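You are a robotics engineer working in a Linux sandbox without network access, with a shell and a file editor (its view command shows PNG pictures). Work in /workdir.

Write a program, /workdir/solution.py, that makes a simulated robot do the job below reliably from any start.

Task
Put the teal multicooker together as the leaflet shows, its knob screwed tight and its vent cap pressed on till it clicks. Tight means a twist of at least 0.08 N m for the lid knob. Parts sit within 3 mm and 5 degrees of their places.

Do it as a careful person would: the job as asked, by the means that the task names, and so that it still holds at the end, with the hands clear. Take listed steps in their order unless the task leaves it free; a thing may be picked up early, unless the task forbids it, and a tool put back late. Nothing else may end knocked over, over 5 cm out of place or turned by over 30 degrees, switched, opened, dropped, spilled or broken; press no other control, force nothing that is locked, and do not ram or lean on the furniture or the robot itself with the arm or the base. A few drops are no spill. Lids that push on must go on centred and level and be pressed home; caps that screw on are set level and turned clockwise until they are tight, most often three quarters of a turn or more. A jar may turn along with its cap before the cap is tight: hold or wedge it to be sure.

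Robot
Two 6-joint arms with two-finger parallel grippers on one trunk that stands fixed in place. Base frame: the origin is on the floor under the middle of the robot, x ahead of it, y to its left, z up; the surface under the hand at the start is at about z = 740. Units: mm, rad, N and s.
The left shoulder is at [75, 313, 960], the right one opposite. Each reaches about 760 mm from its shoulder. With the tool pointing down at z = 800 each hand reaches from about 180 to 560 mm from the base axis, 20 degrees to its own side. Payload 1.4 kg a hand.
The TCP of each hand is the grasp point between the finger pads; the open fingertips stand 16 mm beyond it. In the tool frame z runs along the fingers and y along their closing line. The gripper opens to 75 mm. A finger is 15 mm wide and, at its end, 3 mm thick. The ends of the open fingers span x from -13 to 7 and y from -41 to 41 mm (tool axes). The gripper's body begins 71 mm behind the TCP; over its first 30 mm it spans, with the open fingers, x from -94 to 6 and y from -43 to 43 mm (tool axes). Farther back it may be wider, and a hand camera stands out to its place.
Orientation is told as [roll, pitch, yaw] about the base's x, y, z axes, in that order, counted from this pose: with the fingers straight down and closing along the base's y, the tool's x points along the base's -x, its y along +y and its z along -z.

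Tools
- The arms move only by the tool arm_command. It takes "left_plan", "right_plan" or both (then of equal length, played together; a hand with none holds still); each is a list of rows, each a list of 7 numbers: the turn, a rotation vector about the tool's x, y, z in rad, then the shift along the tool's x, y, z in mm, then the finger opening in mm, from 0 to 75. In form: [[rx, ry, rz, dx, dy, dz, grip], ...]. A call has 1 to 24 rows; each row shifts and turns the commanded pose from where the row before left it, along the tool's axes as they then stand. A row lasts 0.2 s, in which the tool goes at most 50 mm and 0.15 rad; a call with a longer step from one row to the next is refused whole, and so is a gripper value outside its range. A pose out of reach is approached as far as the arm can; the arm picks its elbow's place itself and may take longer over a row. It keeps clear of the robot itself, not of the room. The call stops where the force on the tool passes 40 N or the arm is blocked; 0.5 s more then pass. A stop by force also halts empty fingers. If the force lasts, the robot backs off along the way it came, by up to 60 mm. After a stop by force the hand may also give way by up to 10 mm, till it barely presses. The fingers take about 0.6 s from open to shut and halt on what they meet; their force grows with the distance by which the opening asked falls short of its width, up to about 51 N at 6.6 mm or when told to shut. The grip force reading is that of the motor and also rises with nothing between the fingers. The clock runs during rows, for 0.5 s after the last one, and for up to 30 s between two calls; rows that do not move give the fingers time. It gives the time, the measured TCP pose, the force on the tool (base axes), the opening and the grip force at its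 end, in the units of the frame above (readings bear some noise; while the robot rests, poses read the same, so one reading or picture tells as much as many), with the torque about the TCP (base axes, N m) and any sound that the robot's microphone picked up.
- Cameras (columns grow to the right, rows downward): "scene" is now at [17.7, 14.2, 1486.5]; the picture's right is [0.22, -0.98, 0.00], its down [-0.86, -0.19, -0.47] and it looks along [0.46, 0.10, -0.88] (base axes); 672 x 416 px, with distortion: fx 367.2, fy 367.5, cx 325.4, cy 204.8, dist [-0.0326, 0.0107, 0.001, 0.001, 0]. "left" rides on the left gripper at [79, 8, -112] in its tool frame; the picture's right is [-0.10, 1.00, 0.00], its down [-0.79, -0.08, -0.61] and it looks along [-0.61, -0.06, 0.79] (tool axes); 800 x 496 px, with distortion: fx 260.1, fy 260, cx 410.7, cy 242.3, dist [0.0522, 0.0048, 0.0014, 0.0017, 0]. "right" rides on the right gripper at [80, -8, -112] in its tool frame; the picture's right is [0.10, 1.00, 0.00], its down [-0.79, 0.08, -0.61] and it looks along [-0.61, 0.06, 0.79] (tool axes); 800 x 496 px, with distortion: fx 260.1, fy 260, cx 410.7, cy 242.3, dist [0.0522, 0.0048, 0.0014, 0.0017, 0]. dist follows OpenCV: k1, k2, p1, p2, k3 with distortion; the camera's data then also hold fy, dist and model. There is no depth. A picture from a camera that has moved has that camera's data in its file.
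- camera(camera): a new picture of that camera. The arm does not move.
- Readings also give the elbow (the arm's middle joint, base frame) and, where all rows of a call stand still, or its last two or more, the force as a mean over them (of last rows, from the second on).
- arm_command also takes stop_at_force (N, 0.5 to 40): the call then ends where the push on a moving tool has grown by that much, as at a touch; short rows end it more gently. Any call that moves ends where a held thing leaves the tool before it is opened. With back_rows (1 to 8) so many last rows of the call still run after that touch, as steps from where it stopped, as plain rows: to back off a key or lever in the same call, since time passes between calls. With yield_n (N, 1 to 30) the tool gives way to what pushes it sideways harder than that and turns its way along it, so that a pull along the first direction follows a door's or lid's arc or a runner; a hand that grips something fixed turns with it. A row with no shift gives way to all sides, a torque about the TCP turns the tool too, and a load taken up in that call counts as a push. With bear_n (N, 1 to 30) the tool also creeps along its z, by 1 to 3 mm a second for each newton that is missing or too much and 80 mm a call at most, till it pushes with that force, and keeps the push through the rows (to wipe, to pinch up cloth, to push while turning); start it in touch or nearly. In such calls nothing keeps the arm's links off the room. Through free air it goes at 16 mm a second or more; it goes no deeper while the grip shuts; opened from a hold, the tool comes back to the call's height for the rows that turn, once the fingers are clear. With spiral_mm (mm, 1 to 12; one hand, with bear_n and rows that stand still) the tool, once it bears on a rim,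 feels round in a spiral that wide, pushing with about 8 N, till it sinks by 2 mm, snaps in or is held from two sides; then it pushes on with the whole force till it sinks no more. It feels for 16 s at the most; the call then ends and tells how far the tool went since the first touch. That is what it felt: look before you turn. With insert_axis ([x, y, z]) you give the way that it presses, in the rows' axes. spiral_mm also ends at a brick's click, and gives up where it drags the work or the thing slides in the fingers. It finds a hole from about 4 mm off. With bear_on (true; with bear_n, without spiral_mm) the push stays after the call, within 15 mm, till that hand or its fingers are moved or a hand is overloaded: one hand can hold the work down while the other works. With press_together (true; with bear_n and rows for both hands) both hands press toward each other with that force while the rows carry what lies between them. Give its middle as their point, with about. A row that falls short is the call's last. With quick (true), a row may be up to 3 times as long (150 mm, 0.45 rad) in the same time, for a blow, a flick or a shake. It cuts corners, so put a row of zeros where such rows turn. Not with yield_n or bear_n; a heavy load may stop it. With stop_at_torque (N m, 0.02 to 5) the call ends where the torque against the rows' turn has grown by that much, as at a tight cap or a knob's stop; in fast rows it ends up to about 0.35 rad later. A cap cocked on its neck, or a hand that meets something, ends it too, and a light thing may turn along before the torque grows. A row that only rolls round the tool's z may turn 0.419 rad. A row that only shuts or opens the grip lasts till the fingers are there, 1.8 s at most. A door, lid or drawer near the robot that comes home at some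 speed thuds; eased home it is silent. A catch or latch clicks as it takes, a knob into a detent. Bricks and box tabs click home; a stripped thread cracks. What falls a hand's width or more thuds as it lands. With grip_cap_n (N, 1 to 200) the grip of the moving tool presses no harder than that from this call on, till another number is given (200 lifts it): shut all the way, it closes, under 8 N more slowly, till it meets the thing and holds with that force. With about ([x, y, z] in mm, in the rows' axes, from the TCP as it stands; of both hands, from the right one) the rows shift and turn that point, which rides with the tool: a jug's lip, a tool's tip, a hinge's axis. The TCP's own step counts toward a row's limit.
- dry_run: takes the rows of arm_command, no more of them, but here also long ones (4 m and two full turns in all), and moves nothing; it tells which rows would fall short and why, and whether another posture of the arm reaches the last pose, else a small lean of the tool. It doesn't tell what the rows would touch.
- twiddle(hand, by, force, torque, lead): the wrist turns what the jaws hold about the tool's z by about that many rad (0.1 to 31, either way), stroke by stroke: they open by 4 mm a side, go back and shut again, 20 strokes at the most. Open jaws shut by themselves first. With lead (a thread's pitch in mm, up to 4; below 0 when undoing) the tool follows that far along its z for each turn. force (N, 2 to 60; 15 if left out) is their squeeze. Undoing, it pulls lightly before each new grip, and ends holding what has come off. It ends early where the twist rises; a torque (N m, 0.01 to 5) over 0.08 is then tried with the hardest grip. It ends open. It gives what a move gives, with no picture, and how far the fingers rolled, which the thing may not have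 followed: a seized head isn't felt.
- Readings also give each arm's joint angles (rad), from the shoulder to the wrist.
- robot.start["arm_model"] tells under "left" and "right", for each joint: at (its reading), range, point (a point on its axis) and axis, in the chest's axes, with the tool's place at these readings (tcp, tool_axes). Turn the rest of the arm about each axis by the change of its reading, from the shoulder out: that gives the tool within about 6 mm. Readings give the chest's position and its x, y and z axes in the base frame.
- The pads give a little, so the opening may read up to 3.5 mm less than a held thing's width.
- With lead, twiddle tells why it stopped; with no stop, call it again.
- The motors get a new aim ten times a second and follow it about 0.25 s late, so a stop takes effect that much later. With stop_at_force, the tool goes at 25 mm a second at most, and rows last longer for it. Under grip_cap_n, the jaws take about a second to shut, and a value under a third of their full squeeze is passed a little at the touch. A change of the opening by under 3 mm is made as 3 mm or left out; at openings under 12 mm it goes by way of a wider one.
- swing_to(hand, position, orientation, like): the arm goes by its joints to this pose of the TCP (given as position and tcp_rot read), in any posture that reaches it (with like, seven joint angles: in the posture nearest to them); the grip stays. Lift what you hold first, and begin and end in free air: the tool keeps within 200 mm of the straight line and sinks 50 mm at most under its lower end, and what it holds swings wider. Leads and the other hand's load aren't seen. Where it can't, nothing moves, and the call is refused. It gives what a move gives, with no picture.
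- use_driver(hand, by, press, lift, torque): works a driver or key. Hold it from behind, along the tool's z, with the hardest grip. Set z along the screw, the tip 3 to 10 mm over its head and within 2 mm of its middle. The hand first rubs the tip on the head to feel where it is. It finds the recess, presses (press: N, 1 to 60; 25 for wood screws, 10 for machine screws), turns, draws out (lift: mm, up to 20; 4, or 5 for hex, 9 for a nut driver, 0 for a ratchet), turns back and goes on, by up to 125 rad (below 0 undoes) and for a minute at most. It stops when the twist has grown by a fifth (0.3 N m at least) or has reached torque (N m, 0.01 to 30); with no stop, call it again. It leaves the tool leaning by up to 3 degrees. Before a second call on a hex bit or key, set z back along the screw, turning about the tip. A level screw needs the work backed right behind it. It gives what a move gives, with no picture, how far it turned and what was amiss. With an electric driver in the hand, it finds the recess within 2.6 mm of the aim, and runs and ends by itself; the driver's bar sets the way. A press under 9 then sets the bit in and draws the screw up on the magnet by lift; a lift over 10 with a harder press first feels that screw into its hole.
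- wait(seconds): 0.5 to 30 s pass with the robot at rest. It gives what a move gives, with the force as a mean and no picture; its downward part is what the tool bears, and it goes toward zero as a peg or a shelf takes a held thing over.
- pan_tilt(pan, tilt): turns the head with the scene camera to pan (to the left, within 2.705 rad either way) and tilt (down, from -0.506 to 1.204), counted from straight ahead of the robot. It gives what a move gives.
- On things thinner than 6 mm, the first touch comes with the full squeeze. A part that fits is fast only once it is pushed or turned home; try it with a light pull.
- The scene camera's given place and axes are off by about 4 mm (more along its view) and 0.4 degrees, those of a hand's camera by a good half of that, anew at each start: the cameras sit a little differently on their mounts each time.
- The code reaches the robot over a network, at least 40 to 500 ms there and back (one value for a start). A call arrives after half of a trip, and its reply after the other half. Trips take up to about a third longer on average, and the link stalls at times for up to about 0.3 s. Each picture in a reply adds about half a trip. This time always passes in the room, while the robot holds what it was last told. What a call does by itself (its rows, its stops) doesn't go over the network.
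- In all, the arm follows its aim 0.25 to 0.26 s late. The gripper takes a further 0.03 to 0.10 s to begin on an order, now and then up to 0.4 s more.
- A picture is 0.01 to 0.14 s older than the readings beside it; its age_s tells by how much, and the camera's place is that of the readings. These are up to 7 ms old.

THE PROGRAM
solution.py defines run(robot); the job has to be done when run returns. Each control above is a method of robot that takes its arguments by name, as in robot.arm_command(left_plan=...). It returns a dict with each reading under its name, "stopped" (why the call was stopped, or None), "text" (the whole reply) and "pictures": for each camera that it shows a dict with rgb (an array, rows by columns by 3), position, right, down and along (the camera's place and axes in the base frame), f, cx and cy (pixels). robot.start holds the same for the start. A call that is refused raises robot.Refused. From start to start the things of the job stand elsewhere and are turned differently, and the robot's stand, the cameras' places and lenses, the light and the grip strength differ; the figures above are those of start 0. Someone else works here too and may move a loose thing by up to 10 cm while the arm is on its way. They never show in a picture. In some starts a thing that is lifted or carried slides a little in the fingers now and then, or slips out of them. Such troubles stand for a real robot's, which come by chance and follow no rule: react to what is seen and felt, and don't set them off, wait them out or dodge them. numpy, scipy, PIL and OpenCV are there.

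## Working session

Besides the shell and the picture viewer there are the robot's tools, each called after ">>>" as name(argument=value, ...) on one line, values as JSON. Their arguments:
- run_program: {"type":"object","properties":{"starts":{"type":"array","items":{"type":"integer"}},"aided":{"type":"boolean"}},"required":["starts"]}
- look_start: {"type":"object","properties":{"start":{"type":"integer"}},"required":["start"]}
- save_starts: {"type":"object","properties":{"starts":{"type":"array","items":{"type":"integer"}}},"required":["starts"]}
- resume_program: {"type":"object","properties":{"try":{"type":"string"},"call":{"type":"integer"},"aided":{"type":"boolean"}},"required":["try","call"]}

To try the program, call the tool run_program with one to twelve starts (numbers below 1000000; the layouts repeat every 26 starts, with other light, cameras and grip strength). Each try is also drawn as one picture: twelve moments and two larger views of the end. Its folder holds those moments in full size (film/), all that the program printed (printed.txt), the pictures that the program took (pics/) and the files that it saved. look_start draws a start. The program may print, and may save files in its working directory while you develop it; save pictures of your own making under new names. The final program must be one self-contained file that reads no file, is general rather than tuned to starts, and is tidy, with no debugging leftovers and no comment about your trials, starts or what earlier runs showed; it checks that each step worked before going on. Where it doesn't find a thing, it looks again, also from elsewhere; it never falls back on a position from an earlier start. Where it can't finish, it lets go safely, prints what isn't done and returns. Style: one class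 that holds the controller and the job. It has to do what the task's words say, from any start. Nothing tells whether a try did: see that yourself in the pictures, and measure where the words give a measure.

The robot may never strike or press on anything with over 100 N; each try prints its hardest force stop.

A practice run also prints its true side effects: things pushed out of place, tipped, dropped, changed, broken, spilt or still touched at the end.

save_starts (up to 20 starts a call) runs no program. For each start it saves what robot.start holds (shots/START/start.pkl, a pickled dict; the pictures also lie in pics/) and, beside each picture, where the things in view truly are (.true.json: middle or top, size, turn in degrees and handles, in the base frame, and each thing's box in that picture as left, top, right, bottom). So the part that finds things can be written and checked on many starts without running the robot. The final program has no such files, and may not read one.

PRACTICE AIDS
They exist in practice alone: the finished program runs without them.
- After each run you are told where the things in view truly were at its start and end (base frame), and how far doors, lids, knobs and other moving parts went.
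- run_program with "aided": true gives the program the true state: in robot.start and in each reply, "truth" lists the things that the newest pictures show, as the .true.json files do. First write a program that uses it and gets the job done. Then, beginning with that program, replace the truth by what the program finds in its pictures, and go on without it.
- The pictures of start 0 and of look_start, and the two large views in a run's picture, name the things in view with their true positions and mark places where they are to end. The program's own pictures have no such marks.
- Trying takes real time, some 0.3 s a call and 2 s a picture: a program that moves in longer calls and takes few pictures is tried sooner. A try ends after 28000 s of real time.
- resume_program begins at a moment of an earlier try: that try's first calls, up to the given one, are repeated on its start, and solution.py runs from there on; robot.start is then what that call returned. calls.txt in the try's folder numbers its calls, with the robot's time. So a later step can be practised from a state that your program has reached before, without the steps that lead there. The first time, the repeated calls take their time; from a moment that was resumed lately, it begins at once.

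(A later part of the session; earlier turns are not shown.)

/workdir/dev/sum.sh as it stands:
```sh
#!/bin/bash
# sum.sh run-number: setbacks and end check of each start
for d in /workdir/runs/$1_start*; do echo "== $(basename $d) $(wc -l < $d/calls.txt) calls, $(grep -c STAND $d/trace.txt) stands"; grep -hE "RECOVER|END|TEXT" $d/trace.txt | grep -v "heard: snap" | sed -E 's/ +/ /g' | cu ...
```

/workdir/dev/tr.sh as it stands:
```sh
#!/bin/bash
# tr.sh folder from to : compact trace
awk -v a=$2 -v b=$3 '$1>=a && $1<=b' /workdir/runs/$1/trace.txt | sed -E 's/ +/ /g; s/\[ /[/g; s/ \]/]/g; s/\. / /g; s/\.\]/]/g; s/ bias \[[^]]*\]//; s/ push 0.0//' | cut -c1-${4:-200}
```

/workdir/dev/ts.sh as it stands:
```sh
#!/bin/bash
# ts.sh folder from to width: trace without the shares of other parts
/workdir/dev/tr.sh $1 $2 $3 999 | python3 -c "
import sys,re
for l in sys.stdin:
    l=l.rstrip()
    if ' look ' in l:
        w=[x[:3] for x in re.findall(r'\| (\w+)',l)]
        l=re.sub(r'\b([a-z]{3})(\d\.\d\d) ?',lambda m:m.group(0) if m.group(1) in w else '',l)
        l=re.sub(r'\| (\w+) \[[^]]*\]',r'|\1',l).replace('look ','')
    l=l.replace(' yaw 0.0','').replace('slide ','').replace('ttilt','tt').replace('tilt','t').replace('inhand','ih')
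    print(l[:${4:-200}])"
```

>>> run_program(starts=[13,14,15,16,17,18,19,20,21,22,23,24], aided=true)

```text
start 13: the program ran to its end; ended at 521 s after 261 calls; force stops 0; side effects: none; picture: runs/024_start13/film.png
truly, at the start (base frame, mm): mini multicooker middle [446.0, 135.0, 792.0], turned 22.0 degrees; inner pot middle [319.0, 357.0, 782.0], turned 98.0 degrees; steam rack middle [547.0, -131.0, 765.0], turned -97.0 degrees; steamer basket middle [554.0, 383.0, 763.0], turned -86.0 degrees; steel lid middle [375.0, -187.0, 763.0], turned -155.0 degrees; drip cup middle [272.0, 496.0, 766.0], turned 152.0 degrees; rice paddle middle [432.0, 450.0, 807.0], turned -84.0 degrees; vent cap middle [503.0, -291.0, 749.0], turned 79.0 degrees; lid knob middle [411.0, -43.0, 755.0], turned -107.0 degrees; rice cooker plug middle [524.0, 770.0, 963.0], turned 90.0 degrees
truly, at the end (base frame, mm): mini multicooker middle [446.0, 135.0, 792.0], turned 22.0 degrees; inner pot middle [445.0, 136.0, 822.0], turned 76.0 degrees; steamer basket middle [445.0, 135.0, 870.0], turned -111.0 degrees; steel lid middle [443.0, 94.0, 916.0], turned -136.0 degrees; drip cup middle [272.0, 496.0, 766.0], turned 152.0 degrees; rice paddle middle [432.0, 450.0, 807.0], turned -84.0 degrees; vent cap middle [503.0, -291.0, 749.0], turned 79.0 degrees; lid knob middle [411.0, -43.0, 755.0], turned -107.0 degrees
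Setback: the lid slipped out of the fingers.
Setback: the right arm was stopped on its way.
Setback: the right arm was stopped on its way.
Setback: the left arm was stopped on its way.
Setback: the right arm was stopped on its way.
Setback: the right arm was stopped on its way.
Setback: the right arm was stopped on its way.
Not done: putting the lid in its place, putting the cap in its place, pressing the cap on, putting the knob in its place, screwing the knob tight, setting the lid straight, putting the cup in its place, putting the paddle in its place, checking the whole.

start 14: the program ran to its end; ended at 760 s after 494 calls; force stops 0; side effects: none; picture: runs/024_start14/film.png
truly, at the start (base frame, mm): mini multicooker middle [418.0, 103.0, 792.0], turned -90.0 degrees; inner pot middle [345.0, 392.0, 782.0], turned 46.0 degrees; steam rack middle [554.0, -111.0, 765.0], turned 73.0 degrees; steamer basket middle [529.0, 336.0, 763.0], turned -97.0 degrees; steel lid middle [309.0, -158.0, 763.0], turned -8.0 degrees; drip cup middle [558.0, 505.0, 766.0], turned -98.0 degrees; rice paddle middle [492.0, 490.0, 807.0], turned 53.0 degrees; vent cap middle [286.0, -274.0, 749.0], turned 46.0 degrees; lid knob middle [424.0, -92.0, 755.0], turned 114.0 degrees; rice cooker plug middle [524.0, 770.0, 963.0], turned 90.0 degrees
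truly, at the end (base frame, mm): mini multicooker middle [418.0, 103.0, 792.0], turned -90.0 degrees; inner pot middle [419.0, 102.0, 822.0], turned 14.0 degrees; steamer basket middle [419.0, 103.0, 870.0], turned -138.0 degrees; steel lid middle [420.0, 104.0, 909.0], turned -90.0 degrees; drip cup middle [421.0, 207.0, 801.0], turned 180.0 degrees; rice paddle middle [421.0, -1.0, 842.0], turned 89.0 degrees; vent cap middle [420.0, 61.0, 913.0], turned 48.0 degrees; lid knob middle [420.0, 104.0, 935.0], turned 129.0 degrees
Setback: the pot slipped out of the fingers.
The multicooker is together.

start 15: the program ran to its end; ended at 861 s after 522 calls; force stops 0; side effects: none; picture: runs/024_start15/film.png
truly, at the start (base frame, mm): mini multicooker middle [365.0, 81.0, 792.0], turned 29.0 degrees; inner pot middle [331.0, 441.0, 782.0], turned -14.0 degrees; steam rack middle [424.0, -164.0, 765.0], turned -91.0 degrees; steamer basket middle [549.0, 300.0, 763.0], turned -88.0 degrees; steel lid middle [431.0, -337.0, 763.0], turned 107.0 degrees; drip cup middle [456.0, 418.0, 766.0], turned -44.0 degrees; rice paddle middle [549.0, 419.0, 807.0], turned 67.0 degrees; vent cap middle [563.0, -297.0, 749.0], turned 6.0 degrees; lid knob middle [560.0, -13.0, 755.0], turned 78.0 degrees; rice cooker plug middle [524.0, 720.0, 963.0], turned 90.0 degrees
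truly, at the end (base frame, mm): mini multicooker middle [365.0, 81.0, 792.0], turned 29.0 degrees; inner pot middle [362.0, 83.0, 822.0], turned -76.0 degrees; steamer basket middle [363.0, 82.0, 870.0], turned -136.0 degrees; steel lid middle [364.0, 82.0, 909.0], turned 29.0 degrees; drip cup middle [272.0, 33.0, 801.0], turned 30.0 degrees; rice paddle middle [455.0, 132.0, 842.0], turned 27.0 degrees; vent cap middle [402.0, 103.0, 913.0], turned 53.0 degrees; lid knob middle [364.0, 82.0, 935.0], turned 91.0 degrees
Setback: the left hand is held up.
Setback: the left hand is held up.
The multicooker is together.

start 16: the program ran to its end; ended at 795 s after 485 calls; force stops 0; side effects: rc paddle is still touched; picture: runs/024_start16/film.png
truly, at the start (base frame, mm): mini multicooker middle [410.0, 86.0, 792.0], turned 2.0 degrees; inner pot middle [303.0, 286.0, 782.0], turned 104.0 degrees; steam rack middle [547.0, -178.0, 765.0], turned -80.0 degrees; steamer basket middle [497.0, 325.0, 763.0], turned -24.0 degrees; steel lid middle [379.0, -166.0, 763.0], turned -13.0 degrees; drip cup middle [519.0, 461.0, 766.0], turned -102.0 degrees; rice paddle middle [589.0, 477.0, 807.0], turned -148.0 degrees; vent cap middle [511.0, -77.0, 749.0], turned -77.0 degrees; lid knob middle [407.0, -288.0, 755.0], turned -119.0 degrees; rice cooker plug middle [524.0, 720.0, 963.0], turned 90.0 degrees
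truly, at the end (base frame, mm): mini multicooker middle [335.0, 41.0, 792.0], turned -105.0 degrees; inner pot middle [338.0, 41.0, 822.0], turned 73.0 degrees; steamer basket middle [337.0, 41.0, 870.0], turned -92.0 degrees; steel lid middle [336.0, 42.0, 909.0], turned -106.0 degrees; drip cup middle [365.0, 140.0, 801.0], turned 164.0 degrees; rice paddle middle [369.0, 308.0, 1214.0], turned -87.0 degrees; vent cap middle [324.0, 0.0, 913.0], turned -95.0 degrees; lid knob middle [336.0, 42.0, 935.0], turned -76.0 degrees
Setback: the cap isn't where it was.
Setback: the cap isn't where it was.
Setback: there is no way to move the paddle.
Setback: there is no way to move the paddle.
Setback: there is no way to move the paddle.
Setback: there is no way to move the paddle.
Setback: there is no way to move the paddle.
Setback: there is no way to move the paddle.
Setback: there is no way to move the paddle.
Setback: there is no room for the paddle.
Setback: there is no room for the paddle.
Setback: there is no room for the paddle.
Setback: there is no room for the paddle.
Setback: there is no room for the paddle.
Setback: there is no room for the paddle.
Setback: there is no room for the paddle.
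Not done: putting the paddle in its place, checking the whole.

start 17: the program ran to its end; ended at 952 s after 527 calls; force stops 0; side effects: none; picture: runs/024_start17/film.png
truly, at the start (base frame, mm): mini multicooker middle [438.0, 77.0, 792.0], turned 136.0 degrees; inner pot middle [367.0, 316.0, 782.0], turned -91.0 degrees; steam rack middle [538.0, -172.0, 765.0], turned -88.0 degrees; steamer basket middle [549.0, 347.0, 763.0], turned -125.0 degrees; steel lid middle [369.0, -274.0, 763.0], turned -167.0 degrees; drip cup middle [350.0, 515.0, 766.0], turned 151.0 degrees; rice paddle middle [286.0, 446.0, 807.0], turned -67.0 degrees; vent cap middle [410.0, -106.0, 749.0], turned -83.0 degrees; lid knob middle [509.0, -348.0, 755.0], turned -112.0 degrees; rice cooker cord middle [604.0, 738.0, 922.0]
truly, at the end (base frame, mm): mini multicooker middle [328.0, 35.0, 792.0], turned -105.0 degrees; inner pot middle [330.0, 34.0, 822.0], turned -122.0 degrees; steamer basket middle [330.0, 34.0, 870.0], turned 170.0 degrees; steel lid middle [330.0, 34.0, 909.0], turned -106.0 degrees; drip cup middle [358.0, 135.0, 801.0], turned -17.0 degrees; rice paddle middle [303.0, -65.0, 842.0], turned -106.0 degrees; vent cap middle [318.0, -7.0, 913.0], turned -41.0 degrees; lid knob middle [330.0, 34.0, 935.0], turned -68.0 degrees
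Setback: the right arm was stopped on its way.
Setback: the right arm was stopped on its way.
Setback: the lid isn't where it was.
The multicooker is together.

start 18: the program ran to its end; ended at 939 s after 548 calls; force stops 0; side effects: none; picture: runs/024_start18/film.png
truly, at the start (base frame, mm): mini multicooker middle [447.0, -30.0, 792.0], turned -90.0 degrees; inner pot middle [336.0, 217.0, 782.0], turned 89.0 degrees; steam rack middle [510.0, -266.0, 765.0], turned -118.0 degrees; steamer basket middle [529.0, 239.0, 763.0], turned 84.0 degrees; steel lid middle [321.0, -361.0, 763.0], turned -1.0 degrees; drip cup middle [306.0, 363.0, 766.0], turned 134.0 degrees; rice paddle middle [452.0, 358.0, 807.0], turned -148.0 degrees; vent cap middle [604.0, -63.0, 749.0], turned 110.0 degrees; lid knob middle [443.0, -428.0, 755.0], turned -56.0 degrees; rice cooker cord middle [604.0, 638.0, 922.0]
truly, at the end (base frame, mm): mini multicooker middle [325.0, -44.0, 792.0], turned -134.0 degrees; inner pot middle [326.0, -46.0, 822.0], turned 74.0 degrees; steamer basket middle [326.0, -45.0, 870.0], turned 13.0 degrees; steel lid middle [326.0, -45.0, 909.0], turned -134.0 degrees; drip cup middle [400.0, 30.0, 801.0], turned -44.0 degrees; rice paddle middle [255.0, -121.0, 842.0], turned -134.0 degrees; vent cap middle [296.0, -76.0, 913.0], turned 157.0 degrees; lid knob middle [326.0, -45.0, 935.0], turned 7.0 degrees
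The multicooker is together.

start 19: the program ran to its end; ended at 893 s after 526 calls; force stops 0; side effects: none; picture: runs/024_start19/film.png
truly, at the start (base frame, mm): mini multicooker middle [484.0, 159.0, 792.0], turned 10.0 degrees; inner pot middle [344.0, 375.0, 782.0], turned 4.0 degrees; steam rack middle [535.0, -144.0, 765.0], turned -104.0 degrees; steamer basket middle [543.0, 422.0, 763.0], turned 14.0 degrees; steel lid middle [363.0, -63.0, 763.0], turned -166.0 degrees; drip cup middle [560.0, 551.0, 766.0], turned 10.0 degrees; rice paddle middle [356.0, 557.0, 807.0], turned -50.0 degrees; vent cap middle [410.0, -197.0, 749.0], turned -147.0 degrees; lid knob middle [418.0, -253.0, 755.0], turned 53.0 degrees; rice cooker plug middle [524.0, 770.0, 963.0], turned 90.0 degrees
truly, at the end (base frame, mm): mini multicooker middle [360.0, 156.0, 792.0], turned -61.0 degrees; inner pot middle [361.0, 158.0, 822.0], turned -31.0 degrees; steamer basket middle [361.0, 157.0, 870.0], turned -69.0 degrees; steel lid middle [361.0, 156.0, 909.0], turned -61.0 degrees; drip cup middle [311.0, 247.0, 801.0], turned -61.0 degrees; rice paddle middle [413.0, 67.0, 842.0], turned -61.0 degrees; vent cap middle [382.0, 119.0, 913.0], turned -87.0 degrees; lid knob middle [361.0, 156.0, 935.0], turned 115.0 degrees
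Setback: the pot isn't where it was.
The multicooker is together.

start 20: the program ran to its end; ended at 863 s after 520 calls; force stops 0; side effects: none; picture: runs/024_start20/film.png
truly, at the start (base frame, mm): mini multicooker middle [458.0, 129.0, 792.0], turned -165.0 degrees; inner pot middle [303.0, 395.0, 782.0], turned 166.0 degrees; steam rack middle [525.0, -85.0, 765.0], turned -81.0 degrees; steamer basket middle [540.0, 355.0, 763.0], turned -90.0 degrees; steel lid middle [367.0, -125.0, 763.0], turned 97.0 degrees; drip cup middle [423.0, 401.0, 766.0], turned 45.0 degrees; rice paddle middle [436.0, 307.0, 807.0], turned -8.0 degrees; vent cap middle [506.0, -243.0, 749.0], turned 67.0 degrees; lid knob middle [347.0, -273.0, 755.0], turned -12.0 degrees
truly, at the end (base frame, mm): mini multicooker middle [325.0, 141.0, 792.0], turned -165.0 degrees; inner pot middle [326.0, 137.0, 822.0], turned 120.0 degrees; steamer basket middle [326.0, 138.0, 870.0], turned -135.0 degrees; steel lid middle [325.0, 140.0, 909.0], turned -164.0 degrees; drip cup middle [426.0, 166.0, 801.0], turned 15.0 degrees; rice paddle middle [226.0, 111.0, 842.0], turned -165.0 degrees; vent cap middle [284.0, 128.0, 913.0], turned 133.0 degrees; lid knob middle [325.0, 140.0, 935.0], turned 50.0 degrees
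Setback: the rack isn't where it was.
The multicooker is together.

start 21: the program ran to its end; ended at 1065 s after 544 calls; force stops 0; side effects: none; picture: runs/024_start21/film.png
truly, at the start (base frame, mm): mini multicooker middle [474.0, 72.0, 792.0], turned -3.0 degrees; inner pot middle [382.0, 261.0, 782.0], turned 11.0 degrees; steam rack middle [611.0, -210.0, 765.0], turned -84.0 degrees; steamer basket middle [560.0, 304.0, 763.0], turned -88.0 degrees; steel lid middle [426.0, -198.0, 763.0], turned -55.0 degrees; drip cup middle [376.0, 453.0, 766.0], turned -157.0 degrees; rice paddle middle [495.0, 418.0, 807.0], turned -124.0 degrees; vent cap middle [561.0, -83.0, 749.0], turned 52.0 degrees; lid knob middle [503.0, -332.0, 755.0], turned -17.0 degrees
truly, at the end (base frame, mm): mini multicooker middle [369.0, 25.0, 792.0], turned -121.0 degrees; inner pot middle [370.0, 23.0, 822.0], turned -21.0 degrees; steamer basket middle [370.0, 24.0, 870.0], turned -127.0 degrees; steel lid middle [369.0, 24.0, 909.0], turned -122.0 degrees; drip cup middle [424.0, 113.0, 801.0], turned 57.0 degrees; rice paddle middle [318.0, -66.0, 842.0], turned -122.0 degrees; vent cap middle [346.0, -13.0, 913.0], turned 83.0 degrees; lid knob middle [369.0, 24.0, 935.0], turned 27.0 degrees
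Setback: the cooker isn't where it was.
Setback: the cooker isn't where it was.
Setback: the pot isn't where it was.
The multicooker is together.

start 22: the program ran to its end; ended at 920 s after 498 calls; force stops 0; side effects: none; picture: runs/024_start22/film.png
truly, at the start (base frame, mm): mini multicooker middle [457.0, 68.0, 792.0], turned -162.0 degrees; inner pot middle [365.0, 326.0, 782.0], turned -138.0 degrees; steam rack middle [536.0, -161.0, 765.0], turned -174.0 degrees; steamer basket middle [541.0, 317.0, 763.0], turned -89.0 degrees; steel lid middle [323.0, -141.0, 763.0], turned 173.0 degrees; drip cup middle [584.0, 461.0, 766.0], turned 157.0 degrees; rice paddle middle [504.0, 443.0, 807.0], turned -20.0 degrees; vent cap middle [441.0, -234.0, 749.0], turned 173.0 degrees; lid knob middle [596.0, -317.0, 755.0], turned -10.0 degrees
truly, at the end (base frame, mm): mini multicooker middle [353.0, 105.0, 792.0], turned -60.0 degrees; inner pot middle [354.0, 107.0, 822.0], turned -168.0 degrees; steamer basket middle [355.0, 107.0, 870.0], turned -109.0 degrees; steel lid middle [355.0, 106.0, 909.0], turned -60.0 degrees; drip cup middle [303.0, 196.0, 801.0], turned 29.0 degrees; rice paddle middle [407.0, 16.0, 842.0], turned -60.0 degrees; vent cap middle [376.0, 69.0, 913.0], turned -139.0 degrees; lid knob middle [355.0, 106.0, 935.0], turned 51.0 degrees
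Setback: the knob isn't where it was.
Setback: the knob isn't where it was.
Setback: the knob isn't where it was.
The multicooker is together.

start 23: the program ran to its end; ended at 858 s after 488 calls; force stops 0; side effects: none; picture: runs/024_start23/film.png
truly, at the start (base frame, mm): mini multicooker middle [485.0, 71.0, 792.0], turned -177.0 degrees; inner pot middle [366.0, 361.0, 782.0], turned -91.0 degrees; steam rack middle [551.0, -214.0, 765.0], turned -4.0 degrees; steamer basket middle [547.0, 253.0, 763.0], turned -95.0 degrees; steel lid middle [358.0, -159.0, 763.0], turned 49.0 degrees; drip cup middle [569.0, 398.0, 766.0], turned 60.0 degrees; rice paddle middle [423.0, 250.0, 807.0], turned 85.0 degrees; vent cap middle [400.0, -327.0, 749.0], turned 13.0 degrees; lid knob middle [536.0, -63.0, 755.0], turned 137.0 degrees; rice cooker plug middle [524.0, 670.0, 963.0], turned 90.0 degrees; rice cooker cord middle [604.0, 688.0, 922.0]
truly, at the end (base frame, mm): mini multicooker middle [346.0, 106.0, 792.0], turned -76.0 degrees; inner pot middle [349.0, 105.0, 822.0], turned -140.0 degrees; steamer basket middle [349.0, 106.0, 870.0], turned -115.0 degrees; steel lid middle [348.0, 107.0, 909.0], turned -76.0 degrees; drip cup middle [323.0, 207.0, 801.0], turned 14.0 degrees; rice paddle middle [375.0, 6.0, 842.0], turned 103.0 degrees; vent cap middle [358.0, 65.0, 913.0], turned 71.0 degrees; lid knob middle [348.0, 107.0, 935.0], turned 166.0 degrees
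The multicooker is together.

start 24: the program ran to its end; ended at 815 s after 511 calls; force stops 0; side effects: none; picture: runs/024_start24/film.png
truly, at the start (base frame, mm): mini multicooker middle [374.0, 137.0, 792.0], turned 174.0 degrees; inner pot middle [325.0, 350.0, 782.0], turned -97.0 degrees; steam rack middle [525.0, -72.0, 765.0], turned -91.0 degrees; steamer basket middle [507.0, 345.0, 763.0], turned 8.0 degrees; steel lid middle [301.0, -128.0, 763.0], turned 165.0 degrees; drip cup middle [574.0, 487.0, 766.0], turned -38.0 degrees; rice paddle middle [361.0, 518.0, 807.0], turned 134.0 degrees; vent cap middle [590.0, -182.0, 749.0], turned 117.0 degrees; lid knob middle [462.0, -237.0, 755.0], turned 35.0 degrees; rice cooker plug middle [524.0, 770.0, 963.0], turned 90.0 degrees
truly, at the end (base frame, mm): mini multicooker middle [353.0, 102.0, 792.0], turned -75.0 degrees; inner pot middle [355.0, 102.0, 822.0], turned -145.0 degrees; steamer basket middle [355.0, 103.0, 870.0], turned -57.0 degrees; steel lid middle [356.0, 103.0, 909.0], turned -75.0 degrees; drip cup middle [329.0, 203.0, 801.0], turned -167.0 degrees; rice paddle middle [383.0, 1.0, 842.0], turned 105.0 degrees; vent cap middle [367.0, 61.0, 913.0], turned 161.0 degrees; lid knob middle [356.0, 103.0, 935.0], turned 79.0 degrees
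The multicooker is together.
```

```bash
cd /workdir; ls runs | tail -14 | tr '\n' ' '; echo; dev/sum.sh 024 150 6; grep -h "CENTRED rack" runs/024_start*/trace.txt | sed -E 's/ +/ /g'
```

```text
023_start11 023_start12 024_start13 024_start14 024_start15 024_start16 024_start17 024_start18 024_start19 024_start20 024_start21 024_start22 024_start23 024_start24 
== 024_start13 261 calls, 1 stands
153 TEXT stopped in row 1 (left hand): the held thing left the tool; the commanded pose is now the measured one ['stopped in row 1 (left hand): the he
153 RECOVER Setback: the lid slipped out of the fingers.
173 TEXT None ['the right forearm leant on something, up to 24 N']
173 RECOVER Setback: the right arm was stopped on its way.
174 TEXT None ['the right forearm leant on something, up to 25 N']
192 TEXT None ['the right forearm leant on something, up to 22 N']
Not done: putting the lid in its place, putting the cap in its place, pressing the cap on, putting t
== 024_start14 494 calls, 1 stands
 19 TEXT stopped in row 3 (left hand): the held thing left the tool; the commanded pose is now the measured one ['stopped in row 3 (left hand): the he
 19 RECOVER Setback: the pot slipped out of the fingers.
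494 END pot[1.8 +0] rac[1.8 +1] bas[1.5 +0] lid[1.1 +0 y+0] cap[1.2 +0] kno[1.1 +0] cup[0.5 +0 y+0] pad[0.5 +0 y+0]
== 024_start15 522 calls, 0 stands
425 TEXT None ["left hand out of reach, approached as far as the arm can: row 2 (row 2: the arm would meet the robot's body; short by 4.0 mm and 0.0 r
429 RECOVER Setback: the left hand is held up.
448 TEXT None ["left hand out of reach, approached as far as the arm can: row 2 (row 2: the arm would meet the robot's body; short by 5.0 mm and 0.0 r
452 RECOVER Setback: the left hand is held up.
469 TEXT None ["left hand out of reach, approached as far as the arm can: row 3 (row 3: the arm would meet the robot's body; short by 4.0 mm and 0.0 r
522 END pot[1.8 +0] rac[1.1 +1] bas[1.4 +0] lid[1.2 +0 y+0] cap[1.2 +0] kno[1.2 +0] cup[0.9 +0 y+1] pad[1.6 +0 y-2]
== 024_start16 485 calls, 1 stands
175 RECOVER Setback: the cap isn't where it was.
180 RECOVER Setback: the cap isn't where it was.
476 RECOVER Setback: there is no way to move the paddle.
479 RECOVER Setback: there is no way to move the paddle.
480 RECOVER Setback: there is no way to move the paddle.
481 RECOVER Setback: there is no way to move the paddle.
Not done: putting the paddle in its place, checking the whole.
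== 024_start17 527 calls, 1 stands
 20 RECOVER Setback: the right arm was stopped on its way.
 39 RECOVER Setback: the right arm was stopped on its way.
 40 TEXT None ['the right forearm leant on something, up to 15 N']
176 RECOVER Setback: the lid isn't where it was.
527 END pot[0.5 +0] rac[1.6 +1] bas[0.5 +0] lid[0.5 +0 y+0] cap[1.3 +0] kno[0.5 +0] cup[0.7 +0 y-2] pad[1.2 +0 y-1]
== 024_start18 548 calls, 1 stands
548 END pot[0.8 +0] rac[1.8 +1] bas[1.1 +0] lid[1.1 +0 y+0] cap[1.1 +0] kno[1.1 +0] cup[1.3 +0 y+0] pad[0.6 +0 y+0]
== 024_start19 526 calls, 1 stands
 35 RECOVER Setback: the pot isn't where it was.
526 END pot[1.4 +0] rac[1.7 +1] bas[1.2 +0] lid[1.7 +0 y+0] cap[1.2 +0] kno[1.7 +0] cup[1.4 +0 y+0] pad[0.8 +0 y+0]
== 024_start20 520 calls, 1 stands
113 RECOVER Setback: the rack isn't where it was.
520 END pot[1.6 +0] rac[2.5 +1] bas[0.7 +0] lid[1.6 +0 y+0] cap[0.6 +0] kno[1.6 +0] cup[0.5 +0 y+0] pad[1.0 +0 y+0]
== 024_start21 544 calls, 1 stands
 6 RECOVER Setback: the cooker isn't where it was.
 11 RECOVER Setback: the cooker isn't where it was.
 48 RECOVER Setback: the pot isn't where it was.
544 END pot[1.3 +0] rac[1.7 +1] bas[1.2 +0] lid[2.2 +0 y+0] cap[3.0 +0] kno[2.2 +0] cup[0.7 +0 y-2] pad[0.7 +0 y-1]
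== 024_start22 498 calls, 1 stands
231 RECOVER Setback: the knob isn't where it was.
236 RECOVER Setback: the knob isn't where it was.
241 RECOVER Setback: the knob isn't where it was.
498 END pot[1.4 +0] rac[2.2 +1] bas[0.8 +0] lid[0.3 +0 y+0] cap[0.7 +0] kno[0.3 +0] cup[0.4 +0 y+0] pad[0.2 +0 y+0]
== 024_start23 488 calls, 1 stands
488 END pot[1.7 +0] rac[1.5 +1] bas[0.8 +0] lid[0.6 +0 y+0] cap[0.9 +0] kno[0.6 +0] cup[0.6 +0 y+0] pad[1.4 +0 y+0]
== 024_start24 511 calls, 1 stands
511 END pot[0.8 +0] rac[1.6 +1] bas[0.5 +0] lid[0.7 +0 y+0] cap[0.4 +0] kno[0.7 +0] cup[0.5 +0 y-2] pad[1.4 +0 y+0]
101 CENTRED rack True [0.1 0.1] true [-1.1 0.7] [ 0.9 -0.3]
102 CENTRED rack True [-0.8 1.3] true [-1.5 1. ] [-1.5 1. ]
 84 CENTRED rack True [-0.7 0.2] true [-0.8 0.8] [-0.8 0.8]
107 CENTRED rack True [-0.8 -0. ] true [-1.4 -0.4] [ 0.6 -0.4]
138 CENTRED rack True [-1.6 1. ] true [-1.4 0.6] [-1.4 0.6]
113 CENTRED rack True [-1.2 -0.6] true [-0.8 -0.3] [0.2 0.7]
110 CENTRED rack True [-0.7 0.2] true [-1.2 -1.2] [-1.2 -0.2]
106 CENTRED rack False [-0. 2.8] true [-0.6 2.4] [-0.6 1.4]
116 CENTRED rack True [-0.3 2.3] true [-0.6 2.4] [-0.6 1.4]
119 CENTRED rack True [-1.4 1.3] true [-1.1 1.3] [-1.1 0.3]
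105 CENTRED rack True [-1.4 -0.3] true [-2.2 -0.2] [-1.2 0.8]
114 CENTRED rack True [-0.8 0.6] true [-1.4 -0.6] [-0.4 0.4]
103 CENTRED rack True [-0.9 0.1] true [-1.4 -0.6] [-0.4 0.4]
```

```bash
cd /workdir; dev/ts.sh 024_start13 128 200 190 | grep -v " miss" | head -60; grep TABLE runs/024_start1[37]/trace.txt
```

```text
128 fingers 18 17.7
130 left coo0.73 bas0.94 |cooker ERR [1.5 2.4 2.4] tt 0 dyaw 0 |pot off [0.4 -0.2 0.4] t 0.2 ERR [2 2.7 0.4] tt 0 |basket off [0.3 -1 0.1] t 0.1 ERR [2.1 2.7 0.1] tt 0
132 scene 
133 scene 
133 TAKE lid left cost 4.5 heading 300 kind 0 t 32 spot None yaw 0 t 64
135 travel left [100.6 98.3 100.5 59 160 -8]
136 left lid0.88 |lid ERR [0.7 0.6 0] tt 0 dyaw 1
140 scene 
140 TAKE lid left cost 15.7 heading 90 kind 0 t 32 spot [330 350] yaw 315 t 66
142 travel left [99.6 97.7 100.7 59.4 165.2 -16]
143 left lid0.86 |lid ERR [0.4 0.6 0] tt 0 dyaw 1
146 left lid0.88 |lid ERR [0.4 0.8 0] tt 0 dyaw 1
148 left lid0.81 |lid ERR [0.3 0.9 0] tt 0 dyaw 1
149 fingers 0 21.0
150 left lid0.72 |lid ih [14.4 0 31.7] [-0.3 -0.2 -0.8] ERR [-0.1 2.4 0.2] tt 0 dyaw 2
153 TEXT stopped in row 1 (left hand): the held thing left the tool; the commanded pose is now the measured one ['stopped in row 1 (left hand): the held thing left the tool; the commanded po
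153 FORGET lid
153 RECOVER Setback: the lid slipped out of the fingers.
157 scene 
157 ONSEAT scene lid None False
158 travel left [2.1 56.1 89.6 133.3 156.9 -3.7]
159 left
159 ONSEAT left lid None False
161 travel right [2.2 62.9 78.5 141.3 152.8 2.3]
162 right
162 ONSEAT right lid None False
164 travel left [62.6 58 86.2 134.7 157.5 -3.9]
165 left 
165 ONSEAT left lid None False
167 travel right [62.1 64.2 76.1 142.4 153.4 1.1]
168 right 
168 ONSEAT right lid None False
170 travel left [-41.4 55.2 91.4 132.7 156.2 -3.7]
171 left
171 ONSEAT left lid None False
173 TEXT None ['the right forearm leant on something, up to 24 N']
173 RECOVER Setback: the right arm was stopped on its way.
174 TEXT None ['the right forearm leant on something, up to 25 N']
176 scene 
176 ONSEAT scene lid None False
177 travel left [2 56.5 89.3 133.5 156.8 -3.7]
178 left
178 ONSEAT left lid None False
180 travel right [2.2 61.8 80.7 140.1 152.4 1.8]
181 right
181 ONSEAT right lid None False
183 travel left [62.5 57.9 86.3 134.7 157.6 -4]
184 left 
184 ONSEAT left lid None False
186 travel right [62 62.6 78.7 141.1 153.1 0.8]
187 right 
187 ONSEAT right lid None False
189 travel left [-41.4 55.3 91.2 132.8 156.2 -3.7]
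190 left
190 ONSEAT left lid None False
192 TEXT None ['the right forearm leant on something, up to 22 N']
192 RECOVER Setback: the right arm was stopped on its way.
193 TEXT None ['the right forearm leant on something, up to 25 N']
195 scene 
195 ONSEAT scene lid None False
runs/024_start13/trace.txt:  4 TABLE {'front': np.float64(220.0), 'right': np.float64(-425.0), 'left': np.float64(630.0)}
runs/024_start17/trace.txt:  4 TABLE {'front': np.float64(217.5), 'right': np.float64(-477.5), 'left': np.float64(565.0)}
```

View /workdir/runs/024_start13/film.png

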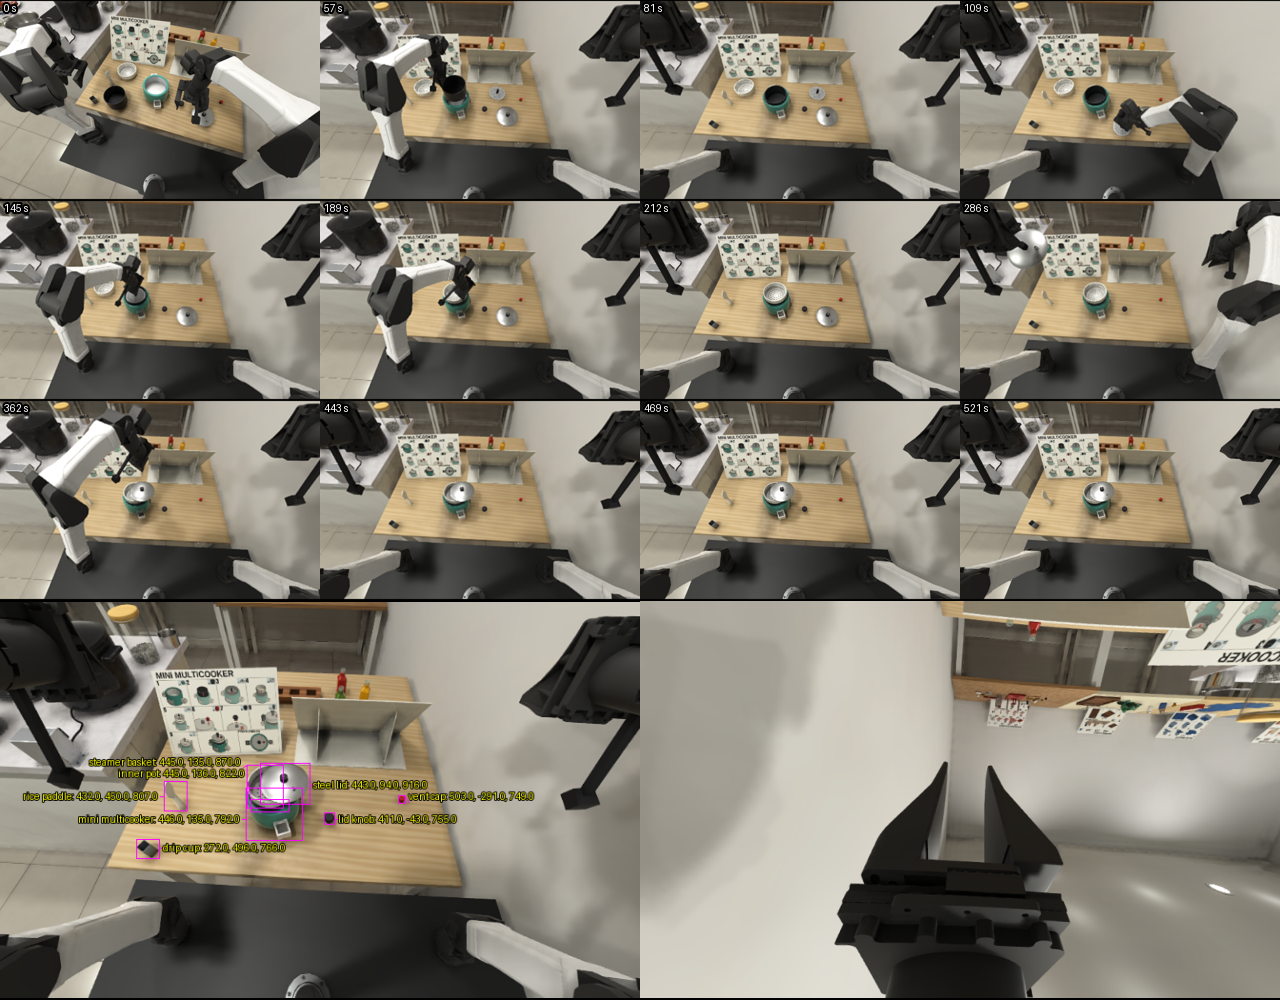

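```bash
cd /workdir; python3 - <<'EOF'
import pickle,numpy as np
for run,rng,name in (('024_start13',list(range(149,166))+[177,178,183,184,190,196,197,200,203],'steel lid'),('024_start14',range(15,26),'inner pot')):
    log=pickle.load(open(f'/workdir/runs/{run}/log.pkl','rb'))
    for j in rng:
        n,kw,r=log[j]
        T={t['name']:t for t in r.get('truth',[])}
        print(j,n,len(kw.get('left_plan',[])),kw.get('left_plan',[[0]*7])[-1][6] if 'left_plan' in kw else '',r.get('time'),r.get('left_position'),r.get('left_finger_gap'),r.get('left_grasp_force'),r.get('heard'),(T[name]['centre'],T[name].get('tilt')) if name in T else '')
EOF
```

```text
149 arm_command 2 0.0 225.0 [372.6, -188.6, 780.3] 21.0 59.1 None ([375.0, -188.0, 763.0], 0)
150 camera 0  None None None None None ([375.0, -188.0, 763.0], 0)
151 arm_command 3 0.0 226.9 [370.4, -184.3, 789.2] 21.0 59.1 None ([372.0, -183.0, 771.0], 1)
152 arm_command 1 0.0 227.8 [373.1, -185.8, 797.7] 21.6 2.3 None ([373.0, -186.0, 780.0], 0)
153 arm_command 1 0.0 228.8 [370.7, -185.7, 798.6] 4.5 58.8 None ([373.0, -186.0, 763.0], 0)
154 arm_command 3 0.0 230.0 [368.0, -180.0, 813.6] 4.5 59.0 None ([369.0, -180.0, 779.0], 2)
155 arm_command 24 0.0 235.8 [357.7, 290.5, 1251.6] 4.5 59.2 None ([374.0, 287.0, 1230.0], 31)
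156 arm_command 2 0.0 236.8 [339.4, 305.2, 1262.0] 4.5 59.0 None ([356.0, 303.0, 1241.0], 33)
157 camera 0  None None None None None ([356.0, 303.0, 1242.0], 33)
158 arm_command 11 0.0 240.8 [501.3, 296.6, 1035.2] 4.5 59.1 None ([500.0, 297.0, 1006.0], 13)
159 camera 0  None None None None None ([500.0, 297.0, 1005.0], 13)
160 arm_command 11 0.0 245.4 [340.0, 305.7, 1261.1] 4.5 58.6 None ([356.0, 304.0, 1240.0], 30)
161 arm_command 0  248.6 [340.0, 305.8, 1261.1] 4.5 59.0 None ([356.0, 304.0, 1240.0], 30)
162 camera 0  None None None None None ([356.0, 304.0, 1240.0], 30)
163 arm_command 0  252.7 [340.0, 305.8, 1261.0] 4.5 59.0 None ([356.0, 304.0, 1240.0], 30)
164 arm_command 14 0.0 256.4 [425.2, 41.8, 1034.8] 4.5 59.3 None ([421.0, 43.0, 1004.0], 16)
165 camera 0  None None None None None ([422.0, 42.0, 1003.0], 16)
177 arm_command 11 0.0 293.3 [502.4, 295.8, 1031.4] 4.5 59.5 None ([501.0, 295.0, 1002.0], 15)
178 camera 0  None None None None None ([501.0, 295.0, 1001.0], 16)
183 arm_command 14 0.0 309.1 [423.8, 42.7, 1034.2] 4.5 59.0 None ([419.0, 45.0, 1001.0], 17)
184 camera 0  None None None None None ([419.0, 45.0, 1001.0], 17)
190 camera 0  None None None None None ([462.0, 479.0, 997.0], 17)
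196 arm_command 11 0.0 346.4 [503.4, 292.0, 1032.8] 4.5 59.2 None ([501.0, 293.0, 998.0], 13)
197 camera 0  None None None None None ([501.0, 293.0, 998.0], 13)
200 camera 0  None None None None None ([362.0, 303.0, 1237.0], 29)
203 arm_command 3 0.0 363.0 [433.8, 80.6, 1108.7] 0.0 45.2 None ([443.0, 94.0, 916.0], 0)
15 arm_command 1 22.0 56.5 [304.6, 451.5, 826.2] 21.9 0.1 None ([345.0, 392.0, 782.0], 0)
16 arm_command 1 22.0 57.3 [305.9, 451.8, 827.5] 21.9 0.0 None ([345.0, 392.0, 782.0], 0)
17 arm_command 2 0.0 58.5 [305.9, 452.1, 827.6] 3.2 57.9 None ([345.0, 393.0, 783.0], 1)
18 camera 0  None None None None None ([345.0, 393.0, 783.0], 1)
19 arm_command 3 0.0 60.6 [307.5, 452.2, 849.0] 0.0 45.1 None ([345.0, 394.0, 782.0], 0)
20 arm_command 3 0.0 61.8 [306.5, 451.6, 875.7] 0.0 45.2 None ([345.0, 394.0, 782.0], 0)
21 arm_command 16 0.0 66.2 [344.3, 302.9, 1266.6] 0.0 44.7 None ([345.0, 394.0, 782.0], 0)
22 camera 0  None None None None None ([345.0, 394.0, 782.0], 0)
23 arm_command 17 22.0 71.6 [310.6, 456.0, 878.9] 21.9 0.1 None ([345.0, 394.0, 782.0], 0)
24 camera 0  None None None None None ([345.0, 394.0, 782.0], 0)
25 arm_command 3 22.0 73.4 [306.3, 454.7, 853.6] 21.9 0.2 None ([345.0, 394.0, 782.0], 0)
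```

```bash
cd /workdir; dev/ts.sh 024_start17 0 62 150 | grep -v " miss" | grep -vE "^ *[0-9]+ (left|right|scene) *$" | head -40; grep -E "FOUND" runs/024_start17/trace.txt | tail -3 | cut -c1-140; grep -h "leant" runs/02[0-4]*/trace.txt | wc -l;  grep -l "leant" runs/02[0-4]*/trace.txt
```

```text
 4 TABLE {'front': np.float64(217.5), 'right': np.float64(-477.5), 'left': np.float64(565.0)}
 4 FOUND scene rack [544.8 -172.7 740] t 0 share 0.98 [538.0, -172.0, 765.0]
 4 FOUND scene lid [374.7 -275.3 740] t 0 share 0.89 [369.0, -274.0, 763.0]
 4 FOUND scene pot [371.8 319.5 740] t 0 share 0.88 [367.0, 316.0, 782.0]
 4 FOUND scene basket [553.1 348.6 740] t 0 share 0.83 [549.0, 347.0, 763.0]
 4 FOUND scene cooker [439.2 74.6 740] t 0 share 0.82 [438.0, 77.0, 792.0]
 4 FOUND scene knob [515.1 -347.6 740] t 0 share 1.00 [509.0, -348.0, 755.0]
 4 FOUND scene paddle [289.7 451.7 740] t 0 share 0.94 [286.0, 446.0, 807.0]
 4 FOUND scene cap [414.8 -104.8 740] t 0 share 0.85 [410.0, -106.0, 749.0]
 5 travel left [-0 57.3 87.7 134.2 160.3 -0]
 8 travel right [-0 57.3 87.6 134.3 156.1 -0]
 11 travel left [60 56.8 88.9 136.5 163.1 -0.1]
 14 travel right [62.1 56.1 87.9 133.2 155.3 0.5]
 17 travel left [-44.2 62 80.2 140.4 162.6 3.3]
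 20 RECOVER Setback: the right arm was stopped on its way.
 24 travel left [-1 60.9 82.3 139.4 162.5 2.9]
 27 travel right [-0.5 51.2 97.3 126.4 157.2 -0.9]
 30 travel left [59.6 59.1 84.9 138.4 162.7 2.5]
 33 travel right [62.4 52.9 94.3 128.2 156.6 0.7]
 36 travel left [-44.1 61.7 80.9 140.1 162.4 3.3]
 39 RECOVER Setback: the right arm was stopped on its way.
 40 TEXT None ['the right forearm leant on something, up to 15 N']
 42 FOUND scene cup [349.6 523.1 740] t 0 share 0.99 [350.0, 515.0, 766.0]
 42 TAKE cooker left cost 34.4 heading 120 kind 0 t 8 spot [330 40] yaw 255 t 53
 43 travel left [62.1 42.5 163.7 106 175.5 -115.3]
 44 left coo0.85 |cooker ERR [0.7 1.8 2.4] tt 0 dyaw 0
 47 left coo0.81 |cooker ERR [0.9 1.5 2.4] tt 0 dyaw 0
 49 left coo0.76 |cooker ERR [1 1.4 2.4] tt 0 dyaw 0
 51 fingers 0 14.3
 52 left coo0.75 |cooker ih [6.3 72.2 94] [-0.1 -0.5 4.7] ERR [1 1.4 2.5] tt 1 dyaw 1
 56 left coo0.81 |cooker ih [6.1 72.3 94.2] [-0.2 -0.5 4.8] ERR [2.5 0.7 4.4] tt 1 dyaw 1
 56 STAND cooker
 58 travel left [79.2 73.9 129.9 107.5 151 116.8]
 59 left coo0.79 |cooker ih [6.4 72.3 93.9] [-0.1 -0.4 4.7] ERR [-1.1 2.5 3.6] tt 1 dyaw 1
 59 SETDOWN cooker [330 40]
  4 FOUND scene cap [ 414.8 -104.8  740. ] tilt 0 share 0.85 [410.0, -106.0, 749.0]
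 42 FOUND scene cup [349.6 523.1 740. ] tilt 0 share 0.99 [350.0, 515.0, 766.0]
176 FOUND right lid [ 426.5 -223.5  740. ] tilt 0 share 0.80 [427.0, -223.0, 763.0]
11
runs/024_start13/trace.txt
runs/024_start17/trace.txt
```

```bash
cd /workdir; for x in "16 173 184" "17 172 180" "19 33 41" "20 106 118" "21 4 16" "21 46 54" "22 229 248"; do set -- $x; echo "== $1"; dev/ts.sh 024_start$1 $2 $3 150 | grep -v " miss" | grep -vE "^ *[0-9]+ (left|right|scene) *$" | grep -vE "travel|ONSEAT|FORGET|TABLE" | sed -E 's/ spot .*//' | head -12; done
```

```text
== 16
173 TAKE cap right cost 3.9 heading 30 kind 0 t 16
175 right cap0.02 |cap ERR [9.9 51.4 -0.1] tt 0
175 FOUND right cap [496.9 -116.7 740] t 0 share 0.98 [497.0, -128.0, 749.0]
175 RECOVER Setback: the cap isn't where it was.
178 TAKE cap right cost 4.5 heading 15 kind 0 t 32
180 right cap0.04 |cap ERR [-5.1 3.4 -0.1] tt 0
180 FOUND right cap [464.6 -221 740] t 0 share 0.57 [485.0, -173.0, 749.0]
180 RECOVER Setback: the cap isn't where it was.
183 TAKE cap right cost 5.3 heading 330 kind 0 t 0
== 17
174 TAKE lid right cost 5.1 heading 90 kind 0 t 16
176 right lid0.15 |lid ERR [-56.1 -52.7 -0] tt 0 dyaw -119
176 FOUND right lid [426.5 -223.5 740] t 0 share 0.80 [427.0, -223.0, 763.0]
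176 RECOVER Setback: the lid isn't where it was.
179 TAKE lid right cost 5.4 heading 60 kind 0 t 0
== 19
 33 TAKE pot left cost 5.6 heading 30 kind 1 t 8
 35 left pot0.08 |pot ERR [-50.4 42.5 0.5] tt 0
 35 FOUND left pot [389.6 346.4 740] t 0 share 0.60 [393.0, 340.0, 782.0]
 35 RECOVER Setback: the pot isn't where it was.
 38 TAKE pot left cost 6.6 heading 15 kind 1 t 24
 40 left pot0.71 |pot ERR [-1.9 6.7 0.5] tt 0
== 20
106 CENTRED rack False [-0 2.8] true [-0.6 2.4] [-0.6 1.4]
106 TAKE rack left cost 4.8 heading 300 kind 1 t 16
108 left rac0.83 |rack off [0.1 1.5 0.1] t 0.2 ERR [2 0.4 3.9] tt 0
111 left rac0.75 |rack off [0.1 1.4 0] t 0.2 ERR [2.2 0.3 3.8] tt 0
113 left rac0.48 |rack off [0.1 1.4 0] t 0.2 ERR [2.2 0.3 3.8] tt 0
113 RECOVER Setback: the rack isn't where it was.
116 CENTRED rack True [-0.3 2.3] true [-0.6 2.4] [-0.6 1.4]
117 TAKE basket left cost 3.1 heading 15 kind 1 t 16
== 21
 4 FOUND scene rack [612.1 -202 740] t 0 share 0.98 [611.0, -210.0, 765.0]
 4 FOUND scene lid [424.2 -189.6 740] t 0 share 0.93 [426.0, -198.0, 763.0]
 4 FOUND scene basket [558.5 314 740] t 0 share 0.85 [560.0, 304.0, 763.0]
 4 FOUND scene pot [380.3 271.5 740] t 0 share 0.83 [382.0, 261.0, 782.0]
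 4 FOUND scene cooker [471.8 83.8 740] t 0 share 0.86 [474.0, 72.0, 792.0]
 4 FOUND scene knob [500.7 -323.6 740] t 0 share 1.00 [503.0, -332.0, 755.0]
 4 FOUND scene paddle [493.2 429.9 740] t 0 share 0.96 [495.0, 418.0, 807.0]
 4 FOUND scene cap [558.4 -73.5 740] t 0 share 0.90 [561.0, -83.0, 749.0]
 4 FOUND scene cup [373.7 465.4 740] t 0 share 0.99 [376.0, 453.0, 766.0]
 4 TAKE cooker left cost 30.7 heading 45 kind 1 t 8
 6 left coo0.25 |cooker ERR [-50.2 -31.2 2.4] tt 0 dyaw 2
 6 FOUND left cooker [518.8 115.8 740] t 0 share 0.68 [522.0, 109.0, 792.0]
== 21
 46 left pot0.56 |pot ERR [-2.2 7.6 0.5] tt 0
 48 left pot0.47 |pot ERR [-2.1 7.5 0.5] tt 0
 48 RECOVER Setback: the pot isn't where it was.
 51 FOUND scene pot [380 268.2 740] t 0 share 0.88 [382.0, 261.0, 782.0]
 51 TAKE pot left cost 3.6 heading 0 kind 1 t 24
 53 left pot0.75 |pot ERR [-2.6 7.8 0.5] tt 0
== 22
229 TAKE knob right cost 4.1 heading 0 kind 0 t 32
231 right kno0.03 |knob ERR [67.5 5.7 -0] tt 2
231 FOUND right knob [533.8 -321.2 740] t 0 share 0.66 [528.0, -322.0, 755.0]
231 RECOVER Setback: the knob isn't where it was.
234 TAKE knob right cost 5.3 heading 0 kind 0 t 46
236 right kno0.37 |knob ERR [1 0.1 -0] tt 0
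236 RECOVER Setback: the knob isn't where it was.
239 FOUND scene knob [504 -322.8 740] t 0 share 0.99 [504.0, -323.0, 755.0]
239 TAKE knob right cost 6.9 heading 0 kind 0 t 32
241 right kno0.19 |knob ERR [0 0.2 -0] tt 0
241 FOUND right knob [475 -326.3 740] t 0 share 0.79 [504.0, -323.0, 755.0]
241 RECOVER Setback: the knob isn't where it was.
```

```bash
cd /workdir; dev/ts.sh 024_start16 455 478 220 | grep -vE "^ *[0-9]+ (left|right|scene) *$" | head -30; dev/ts.sh 024_start15 405 472 250 | grep -E "TAKE|TEXT|INSERT|travel|RECOV" | cut -c1-260; dev/ts.sh 024_start21 395 545 200 | grep -E "CENTRED|TAKE|END" | cut -c1-130
```

```text
455 left coo0.66 cup0.92 |cooker ERR [-4.3 -0.4 2.4] tt 0 dyaw -0 |cup off [-0.7 -1.3 0.1] t 0.0 yaw -1.0 ERR [-4.7 -1.1 -0.2] tt 0 dyaw -0
458 TAKE paddle left cost 5.0 heading 270 kind 0 t 32 spot None yaw 180 t 132
459 travel left [-32 79 100.6 77 150.2 20.8]
460 left pad0.76 |paddle ERR [-3.3 4.5 0.1] tt 0 dyaw 0
463 TAKE paddle left cost 21.8 heading 120 kind 2 t 40 spot None yaw 0 t 135
464 travel left [-46.2 84.9 89.3 90.6 217.7 -81.7]
465 left pad0.64 |paddle ERR [-3.4 3.7 0.1] tt 0 dyaw -0
466 l miss [1.3 0.1 1.4] push -0.0
467 left pad0.67 |paddle ERR [-3.3 3.6 0.1] tt 0 dyaw -0
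468 l miss [1.5 -0.4 4.1] push -0.0
469 l miss [0.4 0.9 1] push -0.0
470 left pad0.77 |paddle ERR [-3.4 3.4 0.1] tt 0 dyaw 0
471 l miss [0.4 -0.9 -1] push -0.0
472 fingers 0 3.0
473 left pad0.61 |paddle ih [70.9 -0.4 93.2] [-1.4 0.2 -1.3] ERR [-3 1.3 -0.7] tt 0 dyaw 2
474 l miss [-4.9 -1.1 -9.6]
475 l miss [-1.5 0.6 -2.2]
476 left pad0.73 |paddle ih [71 -0.8 93.2] [-1 0.3 -1.3] ERR [-2.8 1.8 0.1] tt 1 dyaw 2
476 RECOVER Setback: there is no way to move the paddle.
410 INSERT cup
414 travel left [115.5 35.3 188.7 92.7 144.9 -144.5]
425 TEXT None ["left hand out of reach, approached as far as the arm can: row 2 (row 2: the arm would meet the robot's body; short by 4.0 mm and 0.0 rad)"]
429 RECOVER Setback: the left hand is held up.
433 INSERT cup
436 travel left [116.2 33.7 190.8 91 142.8 -146.4]
448 TEXT None ["left hand out of reach, approached as far as the arm can: row 2 (row 2: the arm would meet the robot's body; short by 5.0 mm and 0.0 rad)"]
452 RECOVER Setback: the left hand is held up.
456 INSERT cup
459 travel left [116.5 33.5 190.8 90.9 142.7 -146.1]
469 TEXT None ["left hand out of reach, approached as far as the arm can: row 3 (row 3: the arm would meet the robot's body; short by 4.0 mm and 0.0 rad)"]
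401 TAKE knob left cost 4.8 heading 195 kind 0 t 16 spot None yaw -165 t 173
415 TAKE knob left cost 11.6 heading 285 kind 0 t 16 spot None yaw -45 t 176
429 CENTRED lid False [-2.6 -0.7] true [-3.1 -2.7] [-1.1 -0.7]
429 TAKE lid left cost 11.3 heading 105 kind 0 t 16 spot None yaw 45 t 178
446 CENTRED lid True [1.2 -1.2] true [0.9 -1.7] [-1.1 -0.7]
448 TAKE cup left cost 6.2 heading 0 kind 0 t 40 spot None yaw 0 t 180
486 TAKE paddle left cost 3.1 heading 270 kind 0 t 16 spot None yaw 180 t 188
520 CENTRED lid False [2.2 -1.4] true [0.9 -1.7] [-1.1 -0.7]
520 TAKE lid left cost 31.4 heading 75 kind 0 t 16 spot None yaw 0 t 196
543 CENTRED lid True [-1.6 0] true [-2.1 0.3] [-1.1 -0.7]
544 END pot[1.3 +0] rac[1.7 +1] bas[1.2 +0] lid[2.2 +0 y+0] cap[3.0 +0] kno[2.2 +0] cup[0.7 +0 y-2] pad[0.7 +0 y-1]
```

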